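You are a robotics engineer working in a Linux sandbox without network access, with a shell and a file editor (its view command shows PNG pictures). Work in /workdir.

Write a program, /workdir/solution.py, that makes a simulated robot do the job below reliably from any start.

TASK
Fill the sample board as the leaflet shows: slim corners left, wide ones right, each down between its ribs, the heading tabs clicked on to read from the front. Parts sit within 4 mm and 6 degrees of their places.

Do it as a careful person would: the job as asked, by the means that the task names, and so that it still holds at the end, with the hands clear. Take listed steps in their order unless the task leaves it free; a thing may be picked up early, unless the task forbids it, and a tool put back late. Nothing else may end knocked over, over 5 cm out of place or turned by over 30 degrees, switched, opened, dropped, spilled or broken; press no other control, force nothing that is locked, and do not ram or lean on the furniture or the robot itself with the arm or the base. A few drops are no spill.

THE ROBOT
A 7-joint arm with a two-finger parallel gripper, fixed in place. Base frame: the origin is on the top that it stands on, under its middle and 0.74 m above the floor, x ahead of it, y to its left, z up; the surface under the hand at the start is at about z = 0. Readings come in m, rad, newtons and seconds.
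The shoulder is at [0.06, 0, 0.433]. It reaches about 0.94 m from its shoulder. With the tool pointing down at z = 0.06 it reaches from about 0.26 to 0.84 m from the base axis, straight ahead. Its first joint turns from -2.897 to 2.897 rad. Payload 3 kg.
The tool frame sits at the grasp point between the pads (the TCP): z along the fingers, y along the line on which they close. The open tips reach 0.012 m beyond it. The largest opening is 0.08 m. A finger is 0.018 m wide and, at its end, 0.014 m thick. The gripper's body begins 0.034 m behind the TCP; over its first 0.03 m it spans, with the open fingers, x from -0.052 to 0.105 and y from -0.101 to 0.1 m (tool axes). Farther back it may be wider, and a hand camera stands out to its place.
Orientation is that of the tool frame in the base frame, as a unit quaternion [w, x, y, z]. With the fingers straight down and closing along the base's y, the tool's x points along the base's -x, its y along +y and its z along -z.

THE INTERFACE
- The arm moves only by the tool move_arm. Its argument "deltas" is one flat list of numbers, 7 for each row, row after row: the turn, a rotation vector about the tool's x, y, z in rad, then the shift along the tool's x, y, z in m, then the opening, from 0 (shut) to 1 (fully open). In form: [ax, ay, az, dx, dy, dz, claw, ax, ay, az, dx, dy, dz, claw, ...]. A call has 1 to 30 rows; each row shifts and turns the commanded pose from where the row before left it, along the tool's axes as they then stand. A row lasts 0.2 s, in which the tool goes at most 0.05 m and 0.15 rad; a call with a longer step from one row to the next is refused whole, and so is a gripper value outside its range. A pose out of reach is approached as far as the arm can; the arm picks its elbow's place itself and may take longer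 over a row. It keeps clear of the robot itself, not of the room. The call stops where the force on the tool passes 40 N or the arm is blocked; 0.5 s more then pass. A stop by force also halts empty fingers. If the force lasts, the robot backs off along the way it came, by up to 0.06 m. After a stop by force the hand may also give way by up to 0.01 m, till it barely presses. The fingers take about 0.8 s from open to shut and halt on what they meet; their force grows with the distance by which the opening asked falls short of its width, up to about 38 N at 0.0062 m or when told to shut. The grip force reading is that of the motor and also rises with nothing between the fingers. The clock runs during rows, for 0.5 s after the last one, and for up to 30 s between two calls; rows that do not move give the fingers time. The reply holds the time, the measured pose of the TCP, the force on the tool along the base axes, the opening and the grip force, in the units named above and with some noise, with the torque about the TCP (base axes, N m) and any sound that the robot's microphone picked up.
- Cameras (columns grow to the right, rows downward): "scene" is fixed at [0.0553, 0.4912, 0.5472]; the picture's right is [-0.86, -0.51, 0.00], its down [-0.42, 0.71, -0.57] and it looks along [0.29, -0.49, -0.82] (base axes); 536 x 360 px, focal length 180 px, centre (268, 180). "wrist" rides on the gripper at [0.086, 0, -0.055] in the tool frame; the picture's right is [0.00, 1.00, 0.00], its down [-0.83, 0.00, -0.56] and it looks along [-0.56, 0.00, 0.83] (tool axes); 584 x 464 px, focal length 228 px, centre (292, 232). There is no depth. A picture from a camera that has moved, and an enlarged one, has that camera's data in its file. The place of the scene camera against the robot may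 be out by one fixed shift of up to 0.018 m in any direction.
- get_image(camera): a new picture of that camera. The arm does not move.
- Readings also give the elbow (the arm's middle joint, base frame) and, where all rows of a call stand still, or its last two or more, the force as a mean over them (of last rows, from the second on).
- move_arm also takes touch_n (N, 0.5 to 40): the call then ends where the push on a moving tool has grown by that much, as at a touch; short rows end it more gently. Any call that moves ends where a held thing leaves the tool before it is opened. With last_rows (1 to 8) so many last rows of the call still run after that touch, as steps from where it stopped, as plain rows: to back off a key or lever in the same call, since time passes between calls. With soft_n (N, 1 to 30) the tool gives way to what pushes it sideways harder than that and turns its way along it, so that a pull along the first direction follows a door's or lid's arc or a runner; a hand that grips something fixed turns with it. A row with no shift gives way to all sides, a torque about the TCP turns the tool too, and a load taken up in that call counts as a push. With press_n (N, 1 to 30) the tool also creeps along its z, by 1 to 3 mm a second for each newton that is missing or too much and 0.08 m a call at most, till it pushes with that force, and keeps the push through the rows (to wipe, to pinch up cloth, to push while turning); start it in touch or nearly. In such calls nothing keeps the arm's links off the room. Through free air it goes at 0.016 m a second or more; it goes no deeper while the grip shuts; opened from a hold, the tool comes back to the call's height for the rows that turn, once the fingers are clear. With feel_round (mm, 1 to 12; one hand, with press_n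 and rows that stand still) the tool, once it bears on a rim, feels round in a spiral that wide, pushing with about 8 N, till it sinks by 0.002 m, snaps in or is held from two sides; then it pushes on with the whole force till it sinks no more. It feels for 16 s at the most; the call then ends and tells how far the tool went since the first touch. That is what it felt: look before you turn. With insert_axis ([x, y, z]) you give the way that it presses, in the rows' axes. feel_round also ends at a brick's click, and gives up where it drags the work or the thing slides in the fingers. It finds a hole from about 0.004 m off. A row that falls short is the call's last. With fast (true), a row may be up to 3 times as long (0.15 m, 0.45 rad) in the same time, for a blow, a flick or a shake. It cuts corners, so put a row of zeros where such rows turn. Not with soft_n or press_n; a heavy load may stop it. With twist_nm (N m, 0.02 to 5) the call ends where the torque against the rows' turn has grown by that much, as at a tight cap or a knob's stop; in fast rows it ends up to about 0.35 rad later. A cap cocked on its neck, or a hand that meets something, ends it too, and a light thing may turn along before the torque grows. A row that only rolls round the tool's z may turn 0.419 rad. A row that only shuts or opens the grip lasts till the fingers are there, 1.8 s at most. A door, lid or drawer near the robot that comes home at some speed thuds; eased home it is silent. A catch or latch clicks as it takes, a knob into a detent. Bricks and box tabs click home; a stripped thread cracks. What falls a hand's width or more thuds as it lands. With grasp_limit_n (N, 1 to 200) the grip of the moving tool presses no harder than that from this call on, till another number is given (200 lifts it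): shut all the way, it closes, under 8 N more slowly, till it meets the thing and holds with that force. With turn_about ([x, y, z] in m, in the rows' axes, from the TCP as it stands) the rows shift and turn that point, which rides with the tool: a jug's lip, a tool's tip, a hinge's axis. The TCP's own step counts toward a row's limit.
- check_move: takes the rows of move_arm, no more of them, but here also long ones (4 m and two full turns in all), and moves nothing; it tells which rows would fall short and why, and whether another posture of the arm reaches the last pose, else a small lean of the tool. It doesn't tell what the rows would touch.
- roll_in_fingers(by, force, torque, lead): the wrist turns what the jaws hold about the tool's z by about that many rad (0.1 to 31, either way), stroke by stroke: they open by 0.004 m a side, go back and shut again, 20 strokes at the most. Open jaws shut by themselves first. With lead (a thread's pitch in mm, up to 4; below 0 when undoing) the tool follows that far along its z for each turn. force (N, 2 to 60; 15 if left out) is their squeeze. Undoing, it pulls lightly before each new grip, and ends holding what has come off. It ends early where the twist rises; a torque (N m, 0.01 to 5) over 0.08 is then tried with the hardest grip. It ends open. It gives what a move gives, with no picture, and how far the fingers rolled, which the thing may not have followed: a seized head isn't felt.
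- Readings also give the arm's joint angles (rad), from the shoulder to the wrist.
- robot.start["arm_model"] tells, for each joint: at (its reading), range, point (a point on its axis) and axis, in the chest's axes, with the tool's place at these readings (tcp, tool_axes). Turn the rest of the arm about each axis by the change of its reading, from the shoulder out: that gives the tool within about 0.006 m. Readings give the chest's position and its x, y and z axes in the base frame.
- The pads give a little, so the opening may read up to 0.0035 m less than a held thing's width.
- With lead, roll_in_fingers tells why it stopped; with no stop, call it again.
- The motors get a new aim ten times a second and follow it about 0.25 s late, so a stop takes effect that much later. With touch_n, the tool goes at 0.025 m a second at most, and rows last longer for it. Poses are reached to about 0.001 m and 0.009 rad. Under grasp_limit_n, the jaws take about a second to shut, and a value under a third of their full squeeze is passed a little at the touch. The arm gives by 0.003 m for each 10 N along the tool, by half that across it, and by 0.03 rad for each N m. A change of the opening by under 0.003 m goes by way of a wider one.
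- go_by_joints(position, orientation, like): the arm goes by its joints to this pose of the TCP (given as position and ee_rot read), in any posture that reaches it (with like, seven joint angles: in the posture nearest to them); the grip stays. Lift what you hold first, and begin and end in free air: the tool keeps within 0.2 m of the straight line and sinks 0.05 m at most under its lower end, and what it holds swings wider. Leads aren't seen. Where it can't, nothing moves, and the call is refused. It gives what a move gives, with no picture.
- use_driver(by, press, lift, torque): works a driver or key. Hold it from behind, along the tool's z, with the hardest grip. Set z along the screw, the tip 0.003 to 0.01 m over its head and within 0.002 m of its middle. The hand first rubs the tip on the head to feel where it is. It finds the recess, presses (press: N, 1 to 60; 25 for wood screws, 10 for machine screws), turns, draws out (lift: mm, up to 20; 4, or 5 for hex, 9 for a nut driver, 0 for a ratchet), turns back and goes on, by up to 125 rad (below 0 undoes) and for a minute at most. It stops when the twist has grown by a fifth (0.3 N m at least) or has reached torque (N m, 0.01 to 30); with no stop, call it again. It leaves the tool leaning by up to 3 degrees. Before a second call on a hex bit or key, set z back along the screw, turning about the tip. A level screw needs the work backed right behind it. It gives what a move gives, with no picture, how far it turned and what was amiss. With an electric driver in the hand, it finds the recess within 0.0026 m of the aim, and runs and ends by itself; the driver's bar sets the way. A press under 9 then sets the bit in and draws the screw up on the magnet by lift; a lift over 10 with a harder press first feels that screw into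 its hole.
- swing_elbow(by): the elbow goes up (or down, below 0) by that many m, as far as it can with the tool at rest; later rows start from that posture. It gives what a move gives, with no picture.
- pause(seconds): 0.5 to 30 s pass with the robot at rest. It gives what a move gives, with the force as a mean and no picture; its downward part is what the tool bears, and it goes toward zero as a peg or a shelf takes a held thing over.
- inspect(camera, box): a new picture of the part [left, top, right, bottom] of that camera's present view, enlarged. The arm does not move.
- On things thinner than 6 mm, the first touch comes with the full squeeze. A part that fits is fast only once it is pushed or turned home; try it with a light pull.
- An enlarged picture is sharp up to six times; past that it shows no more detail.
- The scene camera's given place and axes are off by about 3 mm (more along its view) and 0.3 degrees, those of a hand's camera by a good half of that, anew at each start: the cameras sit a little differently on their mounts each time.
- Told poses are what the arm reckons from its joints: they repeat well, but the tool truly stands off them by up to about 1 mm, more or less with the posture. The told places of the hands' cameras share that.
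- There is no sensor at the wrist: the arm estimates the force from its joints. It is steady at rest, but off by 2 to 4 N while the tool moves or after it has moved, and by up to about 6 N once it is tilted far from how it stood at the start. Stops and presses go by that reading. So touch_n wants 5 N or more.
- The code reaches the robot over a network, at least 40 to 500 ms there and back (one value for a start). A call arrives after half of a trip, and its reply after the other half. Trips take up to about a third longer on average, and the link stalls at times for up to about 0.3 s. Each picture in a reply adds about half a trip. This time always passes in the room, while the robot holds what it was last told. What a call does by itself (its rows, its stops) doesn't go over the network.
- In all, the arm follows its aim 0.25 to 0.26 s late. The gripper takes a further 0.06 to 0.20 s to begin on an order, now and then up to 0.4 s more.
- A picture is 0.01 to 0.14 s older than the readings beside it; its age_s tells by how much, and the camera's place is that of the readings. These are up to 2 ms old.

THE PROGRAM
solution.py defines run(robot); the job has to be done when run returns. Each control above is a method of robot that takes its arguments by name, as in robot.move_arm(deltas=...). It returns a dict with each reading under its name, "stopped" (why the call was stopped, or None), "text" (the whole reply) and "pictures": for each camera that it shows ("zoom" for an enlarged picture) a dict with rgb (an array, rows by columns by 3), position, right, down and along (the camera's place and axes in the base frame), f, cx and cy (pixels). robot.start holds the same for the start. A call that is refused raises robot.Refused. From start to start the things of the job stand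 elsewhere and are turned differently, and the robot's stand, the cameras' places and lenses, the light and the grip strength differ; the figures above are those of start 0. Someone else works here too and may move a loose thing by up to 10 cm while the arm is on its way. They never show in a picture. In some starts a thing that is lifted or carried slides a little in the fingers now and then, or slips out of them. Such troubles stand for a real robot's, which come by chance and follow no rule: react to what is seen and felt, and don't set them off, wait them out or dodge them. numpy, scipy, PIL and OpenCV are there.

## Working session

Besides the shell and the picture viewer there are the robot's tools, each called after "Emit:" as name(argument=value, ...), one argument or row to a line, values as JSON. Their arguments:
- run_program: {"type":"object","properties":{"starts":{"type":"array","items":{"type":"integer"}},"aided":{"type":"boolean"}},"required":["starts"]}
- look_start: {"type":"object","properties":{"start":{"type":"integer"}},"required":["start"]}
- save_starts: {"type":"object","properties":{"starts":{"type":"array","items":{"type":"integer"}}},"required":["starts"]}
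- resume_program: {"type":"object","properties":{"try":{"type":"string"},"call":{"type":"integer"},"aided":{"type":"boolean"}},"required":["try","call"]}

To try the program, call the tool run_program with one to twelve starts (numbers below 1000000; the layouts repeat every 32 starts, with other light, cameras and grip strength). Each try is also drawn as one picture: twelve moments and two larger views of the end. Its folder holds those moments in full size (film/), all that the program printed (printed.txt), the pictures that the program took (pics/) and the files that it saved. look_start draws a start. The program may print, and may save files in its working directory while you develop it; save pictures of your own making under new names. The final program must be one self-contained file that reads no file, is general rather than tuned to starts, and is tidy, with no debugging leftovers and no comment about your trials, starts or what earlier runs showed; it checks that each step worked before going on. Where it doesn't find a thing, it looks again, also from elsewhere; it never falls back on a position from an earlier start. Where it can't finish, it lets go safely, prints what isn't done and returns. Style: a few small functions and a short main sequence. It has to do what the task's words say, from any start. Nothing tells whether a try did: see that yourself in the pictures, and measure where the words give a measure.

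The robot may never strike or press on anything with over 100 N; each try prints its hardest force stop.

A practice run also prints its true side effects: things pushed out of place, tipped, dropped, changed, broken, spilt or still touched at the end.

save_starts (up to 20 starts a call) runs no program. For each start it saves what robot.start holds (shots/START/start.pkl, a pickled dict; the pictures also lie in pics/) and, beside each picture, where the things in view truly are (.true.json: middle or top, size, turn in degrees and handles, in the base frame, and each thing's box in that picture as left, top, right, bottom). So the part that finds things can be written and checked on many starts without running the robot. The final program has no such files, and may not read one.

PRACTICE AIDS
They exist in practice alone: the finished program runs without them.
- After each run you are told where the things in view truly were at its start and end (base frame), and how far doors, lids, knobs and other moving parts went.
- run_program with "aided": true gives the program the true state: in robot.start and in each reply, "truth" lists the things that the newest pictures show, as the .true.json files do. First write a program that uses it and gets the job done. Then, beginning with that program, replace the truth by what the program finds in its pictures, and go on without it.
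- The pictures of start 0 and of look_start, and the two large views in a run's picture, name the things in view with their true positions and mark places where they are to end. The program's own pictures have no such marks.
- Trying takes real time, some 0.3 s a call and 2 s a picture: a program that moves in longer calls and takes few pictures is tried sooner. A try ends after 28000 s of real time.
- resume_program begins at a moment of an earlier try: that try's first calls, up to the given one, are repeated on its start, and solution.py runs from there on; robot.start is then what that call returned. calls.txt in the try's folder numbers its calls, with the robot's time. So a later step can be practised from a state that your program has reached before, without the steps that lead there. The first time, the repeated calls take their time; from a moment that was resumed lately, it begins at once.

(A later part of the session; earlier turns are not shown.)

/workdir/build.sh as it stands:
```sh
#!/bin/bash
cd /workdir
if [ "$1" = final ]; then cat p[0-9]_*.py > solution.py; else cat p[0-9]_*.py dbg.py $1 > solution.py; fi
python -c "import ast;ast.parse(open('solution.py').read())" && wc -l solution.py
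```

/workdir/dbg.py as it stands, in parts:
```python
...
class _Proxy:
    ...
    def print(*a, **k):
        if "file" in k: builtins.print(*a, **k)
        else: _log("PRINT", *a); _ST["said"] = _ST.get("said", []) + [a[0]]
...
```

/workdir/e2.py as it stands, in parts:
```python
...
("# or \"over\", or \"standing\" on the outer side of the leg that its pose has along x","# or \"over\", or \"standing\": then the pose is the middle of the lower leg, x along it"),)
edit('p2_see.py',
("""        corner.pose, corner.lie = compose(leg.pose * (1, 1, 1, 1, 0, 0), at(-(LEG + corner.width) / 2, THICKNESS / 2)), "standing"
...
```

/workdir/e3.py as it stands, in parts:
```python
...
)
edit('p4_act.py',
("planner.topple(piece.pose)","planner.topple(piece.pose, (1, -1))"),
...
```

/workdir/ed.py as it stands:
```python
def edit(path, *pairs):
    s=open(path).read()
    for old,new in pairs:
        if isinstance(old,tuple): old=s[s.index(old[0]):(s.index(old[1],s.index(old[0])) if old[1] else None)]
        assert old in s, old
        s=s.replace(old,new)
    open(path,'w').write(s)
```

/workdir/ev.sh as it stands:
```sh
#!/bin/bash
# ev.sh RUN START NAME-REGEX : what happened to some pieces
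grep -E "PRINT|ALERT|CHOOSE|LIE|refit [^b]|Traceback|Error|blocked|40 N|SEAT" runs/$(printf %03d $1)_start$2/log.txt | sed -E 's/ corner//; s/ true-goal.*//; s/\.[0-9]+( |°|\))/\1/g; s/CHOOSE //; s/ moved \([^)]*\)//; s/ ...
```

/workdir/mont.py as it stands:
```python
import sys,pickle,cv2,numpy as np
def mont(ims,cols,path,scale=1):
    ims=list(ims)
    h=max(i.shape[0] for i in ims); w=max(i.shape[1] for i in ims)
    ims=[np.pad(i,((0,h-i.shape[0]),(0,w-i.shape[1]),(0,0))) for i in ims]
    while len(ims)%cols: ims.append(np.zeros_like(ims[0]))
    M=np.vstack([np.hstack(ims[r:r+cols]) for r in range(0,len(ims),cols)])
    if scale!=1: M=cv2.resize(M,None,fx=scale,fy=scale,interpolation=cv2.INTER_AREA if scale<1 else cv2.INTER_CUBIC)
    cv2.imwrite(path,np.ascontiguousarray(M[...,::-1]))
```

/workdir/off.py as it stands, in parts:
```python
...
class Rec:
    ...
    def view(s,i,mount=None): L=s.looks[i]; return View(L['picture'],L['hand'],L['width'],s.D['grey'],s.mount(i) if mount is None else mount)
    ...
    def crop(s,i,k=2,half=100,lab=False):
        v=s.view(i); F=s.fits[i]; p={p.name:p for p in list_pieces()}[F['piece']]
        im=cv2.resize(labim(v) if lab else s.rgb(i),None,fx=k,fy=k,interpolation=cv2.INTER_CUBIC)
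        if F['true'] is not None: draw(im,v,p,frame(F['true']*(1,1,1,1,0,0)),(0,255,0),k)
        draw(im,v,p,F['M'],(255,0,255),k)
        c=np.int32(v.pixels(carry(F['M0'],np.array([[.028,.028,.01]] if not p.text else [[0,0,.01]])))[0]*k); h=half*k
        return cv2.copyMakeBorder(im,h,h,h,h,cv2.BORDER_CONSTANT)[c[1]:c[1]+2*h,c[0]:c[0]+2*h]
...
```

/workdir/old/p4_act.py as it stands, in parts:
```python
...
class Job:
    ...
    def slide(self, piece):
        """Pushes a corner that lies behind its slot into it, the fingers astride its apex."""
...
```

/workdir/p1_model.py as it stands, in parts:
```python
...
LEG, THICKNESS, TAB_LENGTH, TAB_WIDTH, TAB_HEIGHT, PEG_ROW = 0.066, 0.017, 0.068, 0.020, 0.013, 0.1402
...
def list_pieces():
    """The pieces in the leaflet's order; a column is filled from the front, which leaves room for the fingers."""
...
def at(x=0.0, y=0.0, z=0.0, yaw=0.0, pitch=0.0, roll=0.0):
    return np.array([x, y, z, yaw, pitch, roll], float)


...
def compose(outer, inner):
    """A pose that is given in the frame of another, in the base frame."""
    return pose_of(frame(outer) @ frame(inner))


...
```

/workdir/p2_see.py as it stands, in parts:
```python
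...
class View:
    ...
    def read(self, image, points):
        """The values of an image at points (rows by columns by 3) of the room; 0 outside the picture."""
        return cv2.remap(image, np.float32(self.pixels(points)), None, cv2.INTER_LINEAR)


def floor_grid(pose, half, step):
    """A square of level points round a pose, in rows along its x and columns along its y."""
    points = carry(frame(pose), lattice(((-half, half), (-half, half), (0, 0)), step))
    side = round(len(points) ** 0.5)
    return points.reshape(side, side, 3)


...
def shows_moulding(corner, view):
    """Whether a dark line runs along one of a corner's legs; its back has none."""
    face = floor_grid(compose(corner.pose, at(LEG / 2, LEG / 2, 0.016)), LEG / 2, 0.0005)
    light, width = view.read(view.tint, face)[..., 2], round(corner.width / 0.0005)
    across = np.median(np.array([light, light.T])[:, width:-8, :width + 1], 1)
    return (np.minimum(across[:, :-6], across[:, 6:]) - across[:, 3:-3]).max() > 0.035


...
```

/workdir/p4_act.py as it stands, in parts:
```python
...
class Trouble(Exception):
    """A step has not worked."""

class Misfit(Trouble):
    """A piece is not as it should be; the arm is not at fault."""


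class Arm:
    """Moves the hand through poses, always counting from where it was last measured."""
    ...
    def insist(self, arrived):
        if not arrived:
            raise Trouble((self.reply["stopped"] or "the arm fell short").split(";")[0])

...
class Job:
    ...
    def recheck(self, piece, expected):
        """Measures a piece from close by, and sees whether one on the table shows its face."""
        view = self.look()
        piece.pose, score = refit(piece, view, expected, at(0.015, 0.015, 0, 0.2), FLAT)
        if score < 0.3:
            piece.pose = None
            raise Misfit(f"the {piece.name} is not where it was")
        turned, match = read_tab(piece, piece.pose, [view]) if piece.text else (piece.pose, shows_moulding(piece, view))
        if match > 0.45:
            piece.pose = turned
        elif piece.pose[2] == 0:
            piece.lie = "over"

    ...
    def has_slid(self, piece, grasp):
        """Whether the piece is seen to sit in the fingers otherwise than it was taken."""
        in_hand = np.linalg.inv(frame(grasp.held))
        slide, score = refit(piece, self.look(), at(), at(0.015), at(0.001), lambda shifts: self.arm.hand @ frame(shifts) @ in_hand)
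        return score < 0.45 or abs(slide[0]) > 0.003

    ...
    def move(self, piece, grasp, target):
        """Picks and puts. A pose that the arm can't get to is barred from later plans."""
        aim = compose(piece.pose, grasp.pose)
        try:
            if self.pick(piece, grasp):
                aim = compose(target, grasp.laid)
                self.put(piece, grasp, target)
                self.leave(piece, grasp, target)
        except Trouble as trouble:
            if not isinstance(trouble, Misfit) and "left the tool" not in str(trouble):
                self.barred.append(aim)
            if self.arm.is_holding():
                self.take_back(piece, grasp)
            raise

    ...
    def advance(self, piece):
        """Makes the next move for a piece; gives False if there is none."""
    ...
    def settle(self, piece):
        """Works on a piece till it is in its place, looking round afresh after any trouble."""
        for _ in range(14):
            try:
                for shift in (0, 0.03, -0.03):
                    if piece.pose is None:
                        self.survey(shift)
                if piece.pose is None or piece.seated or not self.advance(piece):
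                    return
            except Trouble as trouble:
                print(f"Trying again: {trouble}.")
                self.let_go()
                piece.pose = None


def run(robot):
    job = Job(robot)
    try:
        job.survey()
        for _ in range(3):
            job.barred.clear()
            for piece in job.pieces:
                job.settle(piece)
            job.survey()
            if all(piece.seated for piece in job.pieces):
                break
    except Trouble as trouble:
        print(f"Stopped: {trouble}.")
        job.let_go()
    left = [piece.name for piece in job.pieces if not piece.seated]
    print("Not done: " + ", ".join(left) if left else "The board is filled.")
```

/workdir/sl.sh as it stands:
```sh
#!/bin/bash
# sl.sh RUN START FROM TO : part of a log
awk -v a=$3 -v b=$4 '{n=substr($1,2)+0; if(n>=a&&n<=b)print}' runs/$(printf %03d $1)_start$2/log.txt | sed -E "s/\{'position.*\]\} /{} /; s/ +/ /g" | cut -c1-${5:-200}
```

```bash
cd /workdir && sed -i 's/s\/\\.\[0-9\]+( |°|\\))\/\\1\/g/s\/([(  -][0-9]+)\\.[0-9]( |°|\\))\/\\1\\2\/g/' ev.sh; ./ev.sh 20 14 | grep -v -E "^\[[0-9]*\] LIE|refit.*0 -?[0-9]°\)$"; ./sl.sh 20 12 80 92 150; ./sl.sh 20 12 439 441;  ./sl.sh 20 12 647 649; grep "held  wide white" runs/020_start12/log.txt | cut -c1-120
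```

```text
[42] PRINT FORCE medium black
[44] medium black over at (233 -410 0.0 127°) grasp (33 8.5 18 -90°) w 0.066 to (175 -400 0.0 0°)
[66] medium black over at (173 -401 0.0 -0°) grasp (60 8.5 18 0.0° 46° 0°) w 0.017 to (173 -401 0.0 -0°)
[88] topple medium black at (247 -359 0.0 89°) (287 -359 52.0 -0°) (217 -359 52.0 -0°)
[143] medium black up at (239 -402 0.0 88°) grasp (33 8.5 18 -90°) w 0.066 to goal
[147] refit medium black pic 24 score 0.77 err (40 -43 0.0 -179° -180° 0°)
[151] medium black over at (241 -401 0.0 89°) grasp (33 8.5 18 -90°) w 0.066 to (175 -400 0.0 0°)
[155] refit medium black pic 25 score 0.77 err (40 -43 0.0 -179° -180° 0°)
[166] refit medium black pic 26 score 0.75 err (-43 -42 0.0 179° -180° 0°)
[170] medium black over at (173 -400 0.0 -0°) grasp (33 8.5 18 -90°) w 0.066 to (125 -375 0.0 0°)
[176] refit medium black pic 27 score 0.76 err (-43 -41 0.0 179° -180° 0°)
[186] refit medium black pic 28 score 0.75 err (-42 -42 0.0 -179° -180° 0°)
[190] medium black over at (123 -375 0.0 0°) grasp (60 8.5 18 0.0° 46° 0°) w 0.017 to (123 -375 0.0 0°)
[195] refit medium black pic 29 score 0.70 err (-41 -42 0.0 179° -180° 0°)
[210] topple medium black at (197 -333 0.0 90°) (237 -333 52.0 0°) (167 -333 52.0 0°)
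[264] medium black up at (195 -375 0.0 95°) grasp (33 8.5 18 -90°) w 0.066 to goal
[279] SEAT medium black True (0 0.8 0 -0°) False
[282] PRINT settled medium black True
[282] PRINT FORCE wide brown
[284] wide brown over at (572 337.1 0 140.7°) grasp (33 11.0 18 -90°) w 0.066 to (225 -275 0.0 -134°)
[290] refit wide brown pic 43 score 0.89 err (-0 0.4 0 0.9°)
[313] wide brown over at (225 -275 0.0 -134°) grasp (60 11.0 18 0.0° 46° 0°) w 0.022 to (225 -275 0.0 -134°)
[331] PRINT LOST (204 -359 0.0 -44°)
[386] topple wide brown at (201 -359 0.0 132°) (231 -332 52.0 42°) (179 -379 52.0 42°)
[443] wide brown up at (168 -332 0.0 -136°) grasp (11 33.0 18 -180°) w 0.066 to goal
[459] SEAT wide brown True (0 0.6 -0 0.2°) False
[462] PRINT settled wide brown True
[462] PRINT FORCE slim white
[466] slim white over at (379 178.4 0 131.5°) grasp (6 33.0 18 -180°) w 0.066 to (375 125.0 0 90.1°)
[487] slim white over at (373 123.2 0 89.6°) grasp (60 6.0 18 0.0° 46° 0°) w 0.012 to (373 123.2 0 89.6°)
[496] PRINT Trying again: the held thing left the tool.
[545] slim white up at (374 142.0 0 93.4°) grasp (33 6.0 18 -90°) w 0.066 to goal
[561] SEAT slim white True (0 0.2 0 -0°) False
[564] refit slim white pic 84 score 0.82 err (-0 -1 -0 0.2°)
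[564] PRINT settled slim white True
[564] PRINT FORCE slim tab
[566] slim tab over at (522 -469 0.0 -82°) grasp (0 0.0 15 0.0°) w 0.02 to (225 -400 0.0 -89°)
[588] slim tab over at (222 -399 0.0 -89°) grasp (0 -3 18.0 90° -23° 0°) w 0.068 to (222 -399 0.0 -89°)
[593] refit slim tab pic 87 score 0.96 err None
[604] refit slim tab pic 88 score 0.56 err (-1 0.5 -3 0.2° -90° 0°)
[608] slim tab over at (225 -399 0.0 -89°) grasp (0 -3 18.0 90° -23° 0°) w 0.068 to (225 -399 0.0 -89°)
[614] refit slim tab pic 89 score 0.60 err None
[625] refit slim tab pic 90 score 0.93 err (-0 -1 0.0 -0° -180° 0°)
[629] slim tab over at (229 -401 0.0 -87°) grasp (0 -3 18.0 90° -23° 0°) w 0.068 to (229 -401 0.0 -87°)
[635] refit slim tab pic 91 score 0.95 err None
[646] refit slim tab pic 92 score 0.56 err (-2 -3 -3 -1° -90° 0°)
[650] slim tab over at (233 -405 0.0 -88°) grasp (0 -3 18.0 90° -23° 0°) w 0.068 to (233 -405 0.0 -88°)
[656] refit slim tab pic 93 score 0.61 err None
[667] slim tab up at (237 -407 0.0 -85°) grasp (0 0.0 15 90.0°) w 0.068 to goal
[672] refit slim tab pic 95 score 0.98 err None
[682] SEAT slim tab True (0 0.8 0 0.2°) True
[685] PRINT settled slim tab True
[685] PRINT FORCE wide red
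[688] wide red over at (539 183.8 0 136.4°) grasp (11 33.0 18 -180°) w 0.066 to (350 125.0 0 90.2°)
[709] wide red over at (348 124.0 0 89.6°) grasp (60 11.0 18 0.0° 46° 0°) w 0.022 to (348 124.0 0 89.6°)
[728] PRINT LOST (304 198.8 0 179.6°)
[780] topple wide red at (302 198.2 0 -0°) (302 158.2 52 -90°) (302 228.2 52 -90°)
[837] wide red up at (344 198.7 0 88.8°) NO WAY
[837] PRINT settled wide red False
[80] move_arm 3 [261.5, 383.9, 59.9] w11.4 F [-2.0, -3.0, 0.0] q4 2.10 side -84 t134 
[81] go_by_joints 0 [262.6, 384.0, 71.0] w11.4 F [-0.0, -3.0, -1.0] q4 2.34 side -51 t136 
[82] go_by_joints 0 [262.9, 384.8, 81.9] w11.4 F [3.0, -1.0, 1.0] q4 2.52 side -2 t138 
[83] go_by_joints 0 [264.0, 385.0, 92.1] w11.4 F [4.0, -1.0, -2.0] q4 2.59 side 153 t140 
[84] REFUSED go_by_joints it found no way there; nothing moved
[85] go_by_joints 0 [263.5, 385.2, 81.4] w11.4 F [0.0, -1.0, 1.0] q4 2.52 side -2 t143 
[86] go_by_joints 0 [262.6, 385.4, 70.7] w11.4 F [-2.0, -2.0, 1.0] q4 2.34 side -47 t144 
[87] go_by_joints 0 [261.8, 384.8, 60.0] w11.4 F [-2.0, -4.0, 3.0] q4 2.10 side -82 t146 
[88] go_by_joints 0 [261.8, 384.9, 60.1] w11.4 F [-2.0, -4.0, 2.0] q4 2.10 side -82 t147 
[89] move_arm 2 {'touch_n': 8} [261.7, 384.5, 18.4] w11.4 F [0.0, -2.0, 2.0] q4 2.03 side -88 t149 
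[89] PRINT Trying again: the arm finds no way.
[90] move_arm 1 {'touch_n': 8} [261.6, 384.7, 17.2] w11.4 F [-1.0, -3.0, 6.0] q4 2.03 side -89 t150 
[91] move_arm 1 [261.7, 384.5, 16.2] w20.5 F [-1.0, -2.0, 2.0] q4 2.03 side -89 t152 
[92] move_arm 5 [260.7, 384.5, 84.6] w20.5 F [-1.0, -2.0, -1.0] q4 2.13 side -81 t153 
[439] refit wide white corner pic 66 score 0.86 moved (0.2 -0.2 0.0 0.0°) err (0.9 -0.3 0.0 -0.0°) true-goal None
[439] LIE wide white corner over
[440] move_arm 2 {'touch_n': 8} [359.0, 363.9, 27.4] w79.4 F [2.0, -1.0, 1.0] q4 2.30 side -47 t715 stopped in row 2: the force on the tool changed by as much as was asked 
[440] PRINT Trying again: stopped in row 2: the force on the tool changed by as much as was asked.
[441] move_arm 4 [357.9, 362.8, 85.2] w79.4 F [1.0, -1.0, -1.0] q4 2.38 side -71 t716 
[647] refit wide white corner pic 101 score 0.49 moved (-0.8 0.5 0.0 -1.1°) err (1.1 1.2 0.0 -1.1°) true-goal None
[648] move_arm 2 {'touch_n': 8} [358.4, 362.3, 27.6] w80.2 F [2.0, 1.0, 1.0] q4 2.34 side -6 t1051 stopped in row 2: the force on the tool changed by as much as was asked 
[648] PRINT Trying again: stopped in row 2: the force on the tool changed by as much as was asked.
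[649] move_arm 4 [358.1, 363.4, 84.9] w80.2 F [2.0, -1.0, 1.0] q4 2.42 side -7 t1053 
[509] held  wide white corner pic 78 score 0.92 moved (-3.3 0.0 0.0 0.0°) err (2.3 -0.1 0.2 0.5°) true-goal (1.8 -3.3 28
[583] held  wide white corner pic 90 score 0.90 moved (-3.5 0.0 0.0 0.0°) err (2.0 -0.6 0.8 -0.2°) true-goal (0.9 -1.7 2
[713] held  wide white corner pic 113 score 0.91 moved (-3.8 0.0 0.0 0.0°) err (2.4 -1.1 0.9 0.0°) true-goal (0.7 -0.9 2
[788] held  wide white corner pic 125 score 0.90 moved (-3.8 0.0 0.0 0.0°) err (2.4 0.0 1.1 0.5°) true-goal (0.7 -2.2 27
[862] held  wide white corner pic 137 score 0.91 moved (-3.3 0.0 0.0 0.0°) err (1.9 -0.1 -0.1 -0.2° -1° 0°) true-goal (0
[935] held  wide white corner pic 149 score 0.89 moved (-3.5 0.0 0.0 0.0°) err (2.3 -0.7 0.9 0.9°) true-goal (0.8 -1.4 2
[1011] held  wide white corner pic 161 score 0.89 moved (-4.0 0.0 0.0 0.0°) err (2.7 -1.5 0.8 -0.3°) true-goal (-0.1 -0.
[1085] held  wide white corner pic 173 score 0.92 moved (-4.2 0.0 0.0 0.0°) err (2.4 -1.3 2.2 -0.5°) true-goal (0.5 -2.0
[1159] held  wide white corner pic 185 score 0.92 moved (-4.0 0.0 0.0 0.0°) err (2.1 -0.9 1.1 -0.1°) true-goal (0.7 -0.8
[1232] held  wide white corner pic 197 score 0.88 moved (-2.8 0.0 0.0 0.0°) err (2.0 -1.5 0.5 -0.5°) true-goal (0.8 -0.8
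```

```bash
cd /workdir && python - <<'EOF'
from off import *
R=Rec(20,12)
ids=[50,61,66,101,78,90,197]
mont([R.crop(i,1,110) for i in ids]+[R.crop(i,1,110,True) for i in ids],len(ids),'v/a.png')
EOF
```

```text
(no output)
```

View /workdir/v/a.png

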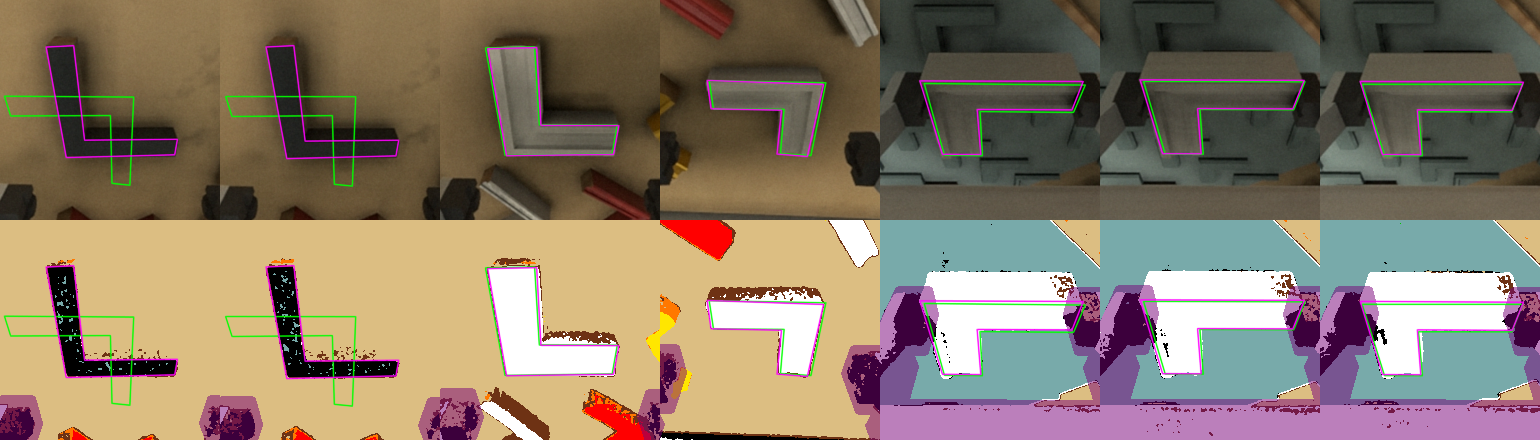

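```bash
cd /workdir && grep -H "held  " runs/01[6-9]*/log.txt | sed -E 's/runs.0//; s/.log.txt:/ /; s/ corner//; s/held  //' | awk '{for(i=1;i<=NF;i++){if($i=="score")s=$(i+1); if($i=="moved")m=substr($(i+1),2)+0}; if(s<0.6||m>2.5||m<-2.7)print}' | cut -c1-190; cat > t22.py <<'EOF'
from off import *
from collections import defaultdict
def profiles(corner,pose,view):
    face = floor_grid(compose(pose, at(LEG / 2, LEG / 2, 0.016)), LEG / 2, 0.0005)
    light, width = view.read(view.tint, face)[..., 2], round(corner.width / 0.0005)
    return np.array([light, light.T])[:, width:-8, :width + 1]
D=[]; P={p.name:p for p in list_pieces()}
for d in sorted(glob.glob('runs/01[7-9]_start*')+glob.glob('runs/02*_start*')):
    run,s=int(d[5:8]),int(d.split('start')[1])
    try: R=Rec(run,s)
    except Exception: continue
    for i,F in R.fits.items():
        if F['piece'] in P and not F['held'] and F['fit'][2]==0 and F['score']>.3 and not P[F['piece']].text:
            p=P[F['piece']]; down=F['true'] is not None and abs(F['true'][4])>2
            D.append((p.name,down,f'{run}/{s}/{i}',profiles(p,F['fit'],R.view(i)),F['true'] is None))
pickle.dump(D,open('faces.pkl','wb'))
for n,down,k,L,_ in D:
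    if down:
        a=np.median(L,1); print(n,k,((np.minimum(a[:,:-6],a[:,6:])-a[:,3:-3]).max(1)*1e3).round(), ((np.minimum(a[:,:-6],a[:,6:])-a[:,3:-3]).argmax(1)+3))
EOF
python t22.py
```

```text
17_start10 [1098] wide tab pic 183 score 0.34 moved (0.2 0.0 0.0 0.0°) err None true-goal None
17_start10 [1121] wide tab pic 186 score 0.26 moved (-8.0 0.0 0.0 0.0°) err None true-goal None
17_start10 [1144] wide tab pic 189 score 0.31 moved (-2.0 0.0 0.0 0.0°) err None true-goal None
17_start10 [1167] wide tab pic 192 score 0.25 moved (-7.0 0.0 0.0 0.0°) err None true-goal None
17_start10 [1190] wide tab pic 195 score 0.28 moved (-10.3 0.0 0.0 0.0°) err None true-goal None
17_start10 [1213] wide tab pic 198 score 0.38 moved (-2.5 0.0 0.0 0.0°) err None true-goal None
17_start10 [1236] wide tab pic 201 score 0.38 moved (-0.8 0.0 0.0 0.0°) err None true-goal None
17_start10 [1395] wide tab pic 230 score 0.36 moved (0.2 0.0 0.0 0.0°) err None true-goal None
17_start10 [1418] wide tab pic 233 score 0.40 moved (-0.2 0.0 0.0 0.0°) err None true-goal None
17_start10 [1441] wide tab pic 236 score 0.35 moved (0.2 0.0 0.0 0.0°) err None true-goal None
17_start10 [1464] wide tab pic 239 score 0.40 moved (-1.5 0.0 0.0 0.0°) err None true-goal None
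17_start10 [1487] wide tab pic 242 score 0.27 moved (-7.5 0.0 0.0 0.0°) err None true-goal None
17_start10 [1510] wide tab pic 245 score 0.39 moved (-1.8 0.0 0.0 0.0°) err None true-goal None
17_start10 [1533] wide tab pic 248 score 0.35 moved (-0.5 0.0 0.0 0.0°) err None true-goal None
17_start10 [1556] wide tab pic 251 score 0.24 moved (-7.2 0.0 0.0 0.0°) err None true-goal None
17_start10 [1619] wide tab pic 264 score 0.23 moved (-10.5 0.0 0.0 0.0°) err None true-goal None
17_start10 [1642] wide tab pic 267 score 0.22 moved (-10.2 0.0 0.0 0.0°) err None true-goal None
17_start10 [1665] wide tab pic 270 score 0.38 moved (-1.0 0.0 0.0 0.0°) err None true-goal None
17_start10 [1688] wide tab pic 273 score 0.25 moved (-10.2 0.0 0.0 0.0°) err None true-goal None
17_start10 [1711] wide tab pic 276 score 0.26 moved (-1.0 0.0 0.0 0.0°) err None true-goal None
17_start10 [1734] wide tab pic 279 score 0.30 moved (-1.5 0.0 0.0 0.0°) err None true-goal None
17_start10 [1757] wide tab pic 282 score 0.26 moved (-8.0 0.0 0.0 0.0°) err None true-goal None
17_start10 [1780] wide tab pic 285 score 0.27 moved (-8.0 0.0 0.0 0.0°) err None true-goal None
17_start2 [1236] wide tab pic 224 score 0.34 moved (-0.8 0.0 0.0 0.0°) err None true-goal None
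17_start2 [1259] wide tab pic 227 score 0.37 moved (-0.5 0.0 0.0 0.0°) err None true-goal None
17_start2 [1282] wide tab pic 230 score 0.26 moved (-8.2 0.0 0.0 0.0°) err None true-goal None
17_start2 [1305] wide tab pic 233 score 0.34 moved (0.8 0.0 0.0 0.0°) err None true-goal None
17_start2 [1328] wide tab pic 236 score 0.35 moved (0.8 0.0 0.0 0.0°) err None true-goal None
17_start2 [1351] wide tab pic 239 score 0.37 moved (0.2 0.0 0.0 0.0°) err None true-goal None
17_start2 [1374] wide tab pic 242 score 0.35 moved (0.2 0.0 0.0 0.0°) err None true-goal None
17_start2 [1883] wide tab pic 320 score 0.24 moved (-10.0 0.0 0.0 0.0°) err None true-goal None
17_start2 [1906] wide tab pic 323 score 0.28 moved (-8.5 0.0 0.0 0.0°) err None true-goal None
17_start2 [1978] wide tab pic 337 score 0.36 moved (1.2 0.0 0.0 0.0°) err None true-goal None
17_start2 [2001] wide tab pic 340 score 0.28 moved (-9.3 0.0 0.0 0.0°) err None true-goal None
17_start2 [2024] wide tab pic 343 score 0.34 moved (1.0 0.0 0.0 0.0°) err None true-goal None
17_start2 [2047] wide tab pic 346 score 0.27 moved (-7.8 0.0 0.0 0.0°) err None true-goal None
17_start2 [2070] wide tab pic 349 score 0.29 moved (-8.5 0.0 0.0 0.0°) err None true-goal None
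17_start2 [2786] wide tab pic 458 score 0.39 moved (-0.5 0.0 0.0 0.0°) err None true-goal None
17_start2 [2809] wide tab pic 461 score 0.38 moved (0.0 0.0 0.0 0.0°) err None true-goal None
17_start2 [2832] wide tab pic 464 score 0.45 moved (-2.5 0.0 0.0 0.0°) err None true-goal None
17_start5 [426] wide white pic 71 score 0.41 moved (-8.0 0.0 0.0 0.0°) err (-6.2 -7.2 13.7 -2.2° -19° 0°) true-goal (-0.0 1.5 14.0 2.2° 19° 0°)
17_start5 [532] slim tab pic 90 score 0.36 moved (1.2 0.0 0.0 0.0°) err (2.5 -0.7 1.0 -0.4°) true-goal (-2.2 0.6 27.0 0.2°)
17_start5 [777] wide tab pic 134 score 0.27 moved (-6.8 0.0 0.0 0.0°) err (-4.9 -0.7 0.5 -1.3°) true-goal (-1.5 1.0 27.0 1.3°)
17_start5 [798] wide tab pic 137 score 0.32 moved (1.0 0.0 0.0 0.0°) err (2.8 -0.5 0.4 -0.4°) true-goal (-1.5 1.0 27.0 0.3°)
17_start5 [819] wide tab pic 140 score 0.51 moved (-5.8 0.0 0.0 0.0°) err (-3.7 -0.0 5.4 -0.4° -3° -0°) true-goal (-1.5 0.0 22.0 0.3° 3° 0°)
17_start5 [840] wide tab pic 143 score 0.28 moved (-6.2 0.0 0.0 0.0°) err (-5.0 -0.5 -0.2 -0.4°) true-goal (-1.5 1.0 27.0 0.3°)
17_start5 [861] wide tab pic 146 score 0.27 moved (-8.0 0.0 0.0 0.0°) err (-6.7 0.0 0.8 -0.3°) true-goal (-0.5 2.0 27.0 0.3°)
17_start5 [882] wide tab pic 149 score 0.27 moved (-8.5 0.0 0.0 0.0°) err (-6.9 -0.1 1.1 -0.3°) true-goal (-1.5 0.0 27.0 0.3°)
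17_start5 [903] wide tab pic 152 score 0.30 moved (-6.5 0.0 0.0 0.0°) err (-5.7 -0.4 0.1 -0.1°) true-goal (-1.5 1.0 28.0 0.3°)
17_start5 [977] wide tab pic 166 score 0.27 moved (-7.0 0.0 0.0 0.0°) err (-6.1 -0.5 0.8 -0.5°) true-goal (-0.6 1.1 27.0 0.3°)
17_start5 [998] wide tab pic 169 score 0.27 moved (-7.2 0.0 0.0 0.0°) err (-6.7 -0.0 1.0 -0.3° -1° -0°) true-goal (-0.6 1.1 28.0 0.3° 1° 0°)
17_start5 [1019] wide tab pic 172 score 0.29 moved (-6.5 0.0 0.0 0.0°) err (-6.6 -0.2 0.2 -0.3°) true-goal (-0.6 0.1 27.0 0.3°)
17_start5 [1040] wide tab pic 175 score 0.29 moved (-7.8 0.0 0.0 0.0°) err (-6.9 -0.1 1.0 -0.1°) true-goal (-0.6 0.1 27.0 0.3°)
17_start5 [1061] wide tab pic 178 score 0.34 moved (-0.8 0.0 0.0 0.0°) err (0.5 -0.4 1.3 -0.3°) true-goal (-0.6 0.1 27.0 0.3°)
17_start5 [1082] wide tab pic 181 score 0.27 moved (-7.8 0.0 0.0 0.0°) err (-6.9 -0.3 0.5 -0.3°) true-goal (-0.6 0.1 27.0 0.3°)
17_start5 [1103] wide tab pic 184 score 0.27 moved (-8.0 0.0 0.0 0.0°) err (-7.8 -0.3 0.8 -0.4° -1° -0°) true-goal (-0.6 0.1 27.0 0.3° 1° 0°)
17_start5 [1124] wide tab pic 187 score 0.73 moved (-2.8 0.0 0.0 0.0°) err (-1.8 -0.5 0.9 -0.3°) true-goal (-0.6 0.1 27.0 0.3°)
17_start7 [1569] wide tab pic 187 score 0.25 moved (-8.8 0.0 0.0 0.0°) err None true-goal None
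17_start7 [1592] wide tab pic 190 score 0.32 moved (3.3 0.0 0.0 0.0°) err None true-goal None
17_start7 [1664] wide tab pic 204 score 0.33 moved (1.2 0.0 0.0 0.0°) err None true-goal None
17_start7 [1687] wide tab pic 207 score 0.37 moved (-1.2 0.0 0.0 0.0°) err None true-goal None
17_start7 [1710] wide tab pic 210 score 0.24 moved (-9.0 0.0 0.0 0.0°) err None true-goal None
18_start10 [1150] medium tab pic 190 score 1.00 moved (-4.2 0.0 0.0 0.0°) err None true-goal None
18_start5 [595] medium tab pic 102 score 0.87 moved (-9.0 0.0 0.0 0.0°) err (-8.5 -0.6 9.8 -0.3° -3° -0°) true-goal (-0.4 0.5 18.0 0.1° 3° 0°)
18_start7 [549] wide white pic 88 score 0.85 moved (-3.0 0.0 0.0 0.0°) err (-2.1 1.9 2.1 -0.5° -4° 0°) true-goal (-0.2 -0.0 26.0 0.7° 4° 0°)
19_start13 [172] slim white pic 32 score 0.45 moved (0.5 0.0 0.0 0.0°) err (1.0 1.4 0.8 0.3° -1° -0°) true-goal (-0.3 -1.3 27.0 -0.2° 1° 0°)
19_start13 [189] slim white pic 35 score 0.46 moved (-1.0 0.0 0.0 0.0°) err (0.5 0.7 1.0 0.0°) true-goal (-1.3 -1.3 27.0 -0.2°)
19_start13 [548] wide white pic 80 score 0.57 moved (0.0 0.0 0.0 0.0°) err (2.0 1.0 -0.2 0.2°) true-goal (-1.6 -1.1 28.0 -0.1°)
19_start21 [835] wide tab pic 127 score 0.97 moved (3.3 0.0 0.0 0.0°) err None true-goal None
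slim white corner 18/10/31 [-23. -54.] [17  5]
slim black corner 20/12/50 [35. 43.] [3 3]
slim black corner 20/12/61 [21. 48.] [3 3]
medium black corner 20/14/24 [ 4. 34.] [3 3]
medium black corner 20/14/25 [ 4. 29.] [3 3]
medium black corner 20/14/26 [49. 74.] [3 3]
medium black corner 20/14/27 [21. 72.] [3 3]
medium black corner 20/14/28 [28. 74.] [3 3]
medium black corner 20/14/29 [ -0. -14.] [26 28]
```

```bash
cd /workdir && cat > t30.py <<'EOF'
import pickle,numpy as np
from collections import defaultdict
D=pickle.load(open('faces.pkl','rb'))
def dip(L,m,h,red=np.median):
    a=red(L,1); a=a[:,m:a.shape[1]-m]
    return (np.minimum(a[:,:-2*h],a[:,2*h:])-a[:,h:-h]).max()
def dip2(L,m,h):
    a=np.median(L,1); a=a[:,m:a.shape[1]-m]
    return ((a[:,:-2*h]+a[:,2*h:])/2-a[:,h:-h]).max()
def ptp(L,m,h):
    a=np.median(L,1); a=a[:,m:a.shape[1]-m]; return np.ptp(a,axis=1).max()
def fall(L,m,h):
    a=np.median(L,1); a=a[:,m:a.shape[1]-m]; return np.minimum(np.maximum.accumulate(a,1)-a,np.maximum.accumulate(a[:,::-1],1)[:,::-1]-a).max()
for f,m,h in [(dip,0,3),(dip,2,2),(dip,2,3),(dip,3,2),(dip,3,3),(dip,4,2),(dip2,3,2),(dip2,4,2),(dip2,4,3),(ptp,4,0),(ptp,5,0),(fall,3,0),(fall,4,0)]:
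    U=defaultdict(list); dn=[]
    for n,down,k,L,unk in D:
        v=f(L,m,h)*1e3
        if down: dn.append(v)
        elif not unk: U[n].append(v)
    print(f.__name__,m,h,'down',np.round(dn).astype(int),'up',' '.join('%s%s:%.0f,%.0f'%(n[0],n.split()[1][:2],*sorted(v)[:2]) for n,v in sorted(U.items(),key=lambda t:min(t[1]))[:7]))
EOF
python t30.py
```

```text
dip 0 3 down [-23  43  48  34  29  74  72  74   0] up wwh:54,77 sbr:88,159 swh:92,92 wre:108,123 wbl:109,118 mwh:128,141 sre:135,153
dip 2 2 down [-14  -1   3   0   3 -22 -18 -14   1] up wwh:28,34 wbl:53,61 wre:60,64 wbr:61,83 swh:65,68 sbr:69,125 sbl:76,88
dip 2 3 down [-23  -1  -8   0   2 -36 -33 -32   0] up wwh:54,77 sbr:88,159 swh:92,92 wre:108,123 wbl:109,118 mwh:128,141 sre:135,153
dip 3 2 down [-14  -1   3   0   3 -23 -22 -19   1] up wwh:28,34 wbl:53,61 wre:60,64 wbr:61,83 swh:65,68 sbr:69,125 sbl:76,88
dip 3 3 down [-23  -1  -8   0   2 -36 -33 -33   0] up wwh:54,77 sbr:88,159 swh:92,92 wre:108,123 wbl:109,118 mwh:128,141 sre:135,153
dip 4 2 down [-14  -1   3   0   3 -24 -22 -19   1] up wwh:28,34 swh:51,65 wbl:53,61 wre:60,64 wbr:61,83 sbr:69,109 sbl:76,88
dip2 3 2 down [ 6 10 15  5  7  7  9  6  7] up wwh:45,45 wre:72,86 wbl:90,97 wbr:94,97 sbr:97,148 swh:106,112 mwh:106,108
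dip2 4 2 down [ 5 10 15  5  7  7  9  6  5] up wwh:45,45 swh:61,87 wre:72,86 wbl:90,97 wbr:94,97 sbr:97,148 mwh:106,108
dip2 4 3 down [ 9 15 19  5  8 10 12  8  5] up wwh:74,78 swh:104,113 wre:125,126 wbl:136,159 sbr:141,179 wbr:148,178 mwh:167,170
ptp 4 0 down [468 136 146 167 173 488 492 482 218] up wwh:145,183 swh:175,183 mwh:241,256 wbr:264,285 wre:272,275 sbr:286,361 sre:321,325
ptp 5 0 down [417 122 131 156 163 464 463 455 197] up swh:139,139 wwh:145,183 mwh:241,243 sbr:246,287 wbr:264,285 wre:267,275 sre:307,317
fall 3 0 down [0 1 3 1 8 0 0 0 1] up wwh:133,135 wbr:169,177 mwh:170,227 swh:175,197 wre:182,209 wbl:215,222 sbr:232,270
fall 4 0 down [0 1 3 1 8 0 0 0 1] up swh:109,141 wwh:133,135 sre:148,208 wbr:169,177 mwh:170,219 wre:182,209 sbr:194,224
```

```bash
cd /workdir && cat > e4.py <<'EOF'
from ed import edit
edit('p2_see.py',
("""    across = np.median(np.array([light, light.T])[:, width:-8, :width + 1], 1)
    return (np.minimum(across[:, :-6], across[:, 6:]) - across[:, 3:-3]).max() > 0.035
""","""    across = np.median(np.array([light, light.T])[:, width:-8, 3:width - 2], 1)
    banks = np.minimum(np.maximum.accumulate(across, 1), np.maximum.accumulate(across[:, ::-1], 1)[:, ::-1])
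    return (banks - across).max() > 0.05
"""))
edit('p4_act.py',
('''class Misfit(Trouble):
    """A piece is not as it should be; the arm is not at fault."""


''',''),
("raise Misfit(","raise Trouble("),
("if not isinstance(trouble, Misfit) and \"left the tool\" not in str(trouble):","if \"left the tool\" not in str(trouble):"),
("A pose that the arm can't get to is barred from later plans.","A pose at which that goes wrong is barred from later plans, unless the piece just fell."),
("return score < 0.45 or abs(slide[0]) > 0.003","return score < 0.3 or abs(slide[0]) > 0.0055"),
("""                if piece.pose is None or piece.seated or not self.advance(piece):
                    return
""","""                if piece.pose is None or piece.seated:
                    return
                if not self.advance(piece):
                    if not self.barred:
                        return
                    self.barred.clear()
"""),
("""            job.barred.clear()
""",""),
("""        for _ in range(14):
""","""        self.barred.clear()
        for _ in range(18):
"""),
)
EOF
python e4.py && ./build.sh
```

```text
1213 solution.py
```

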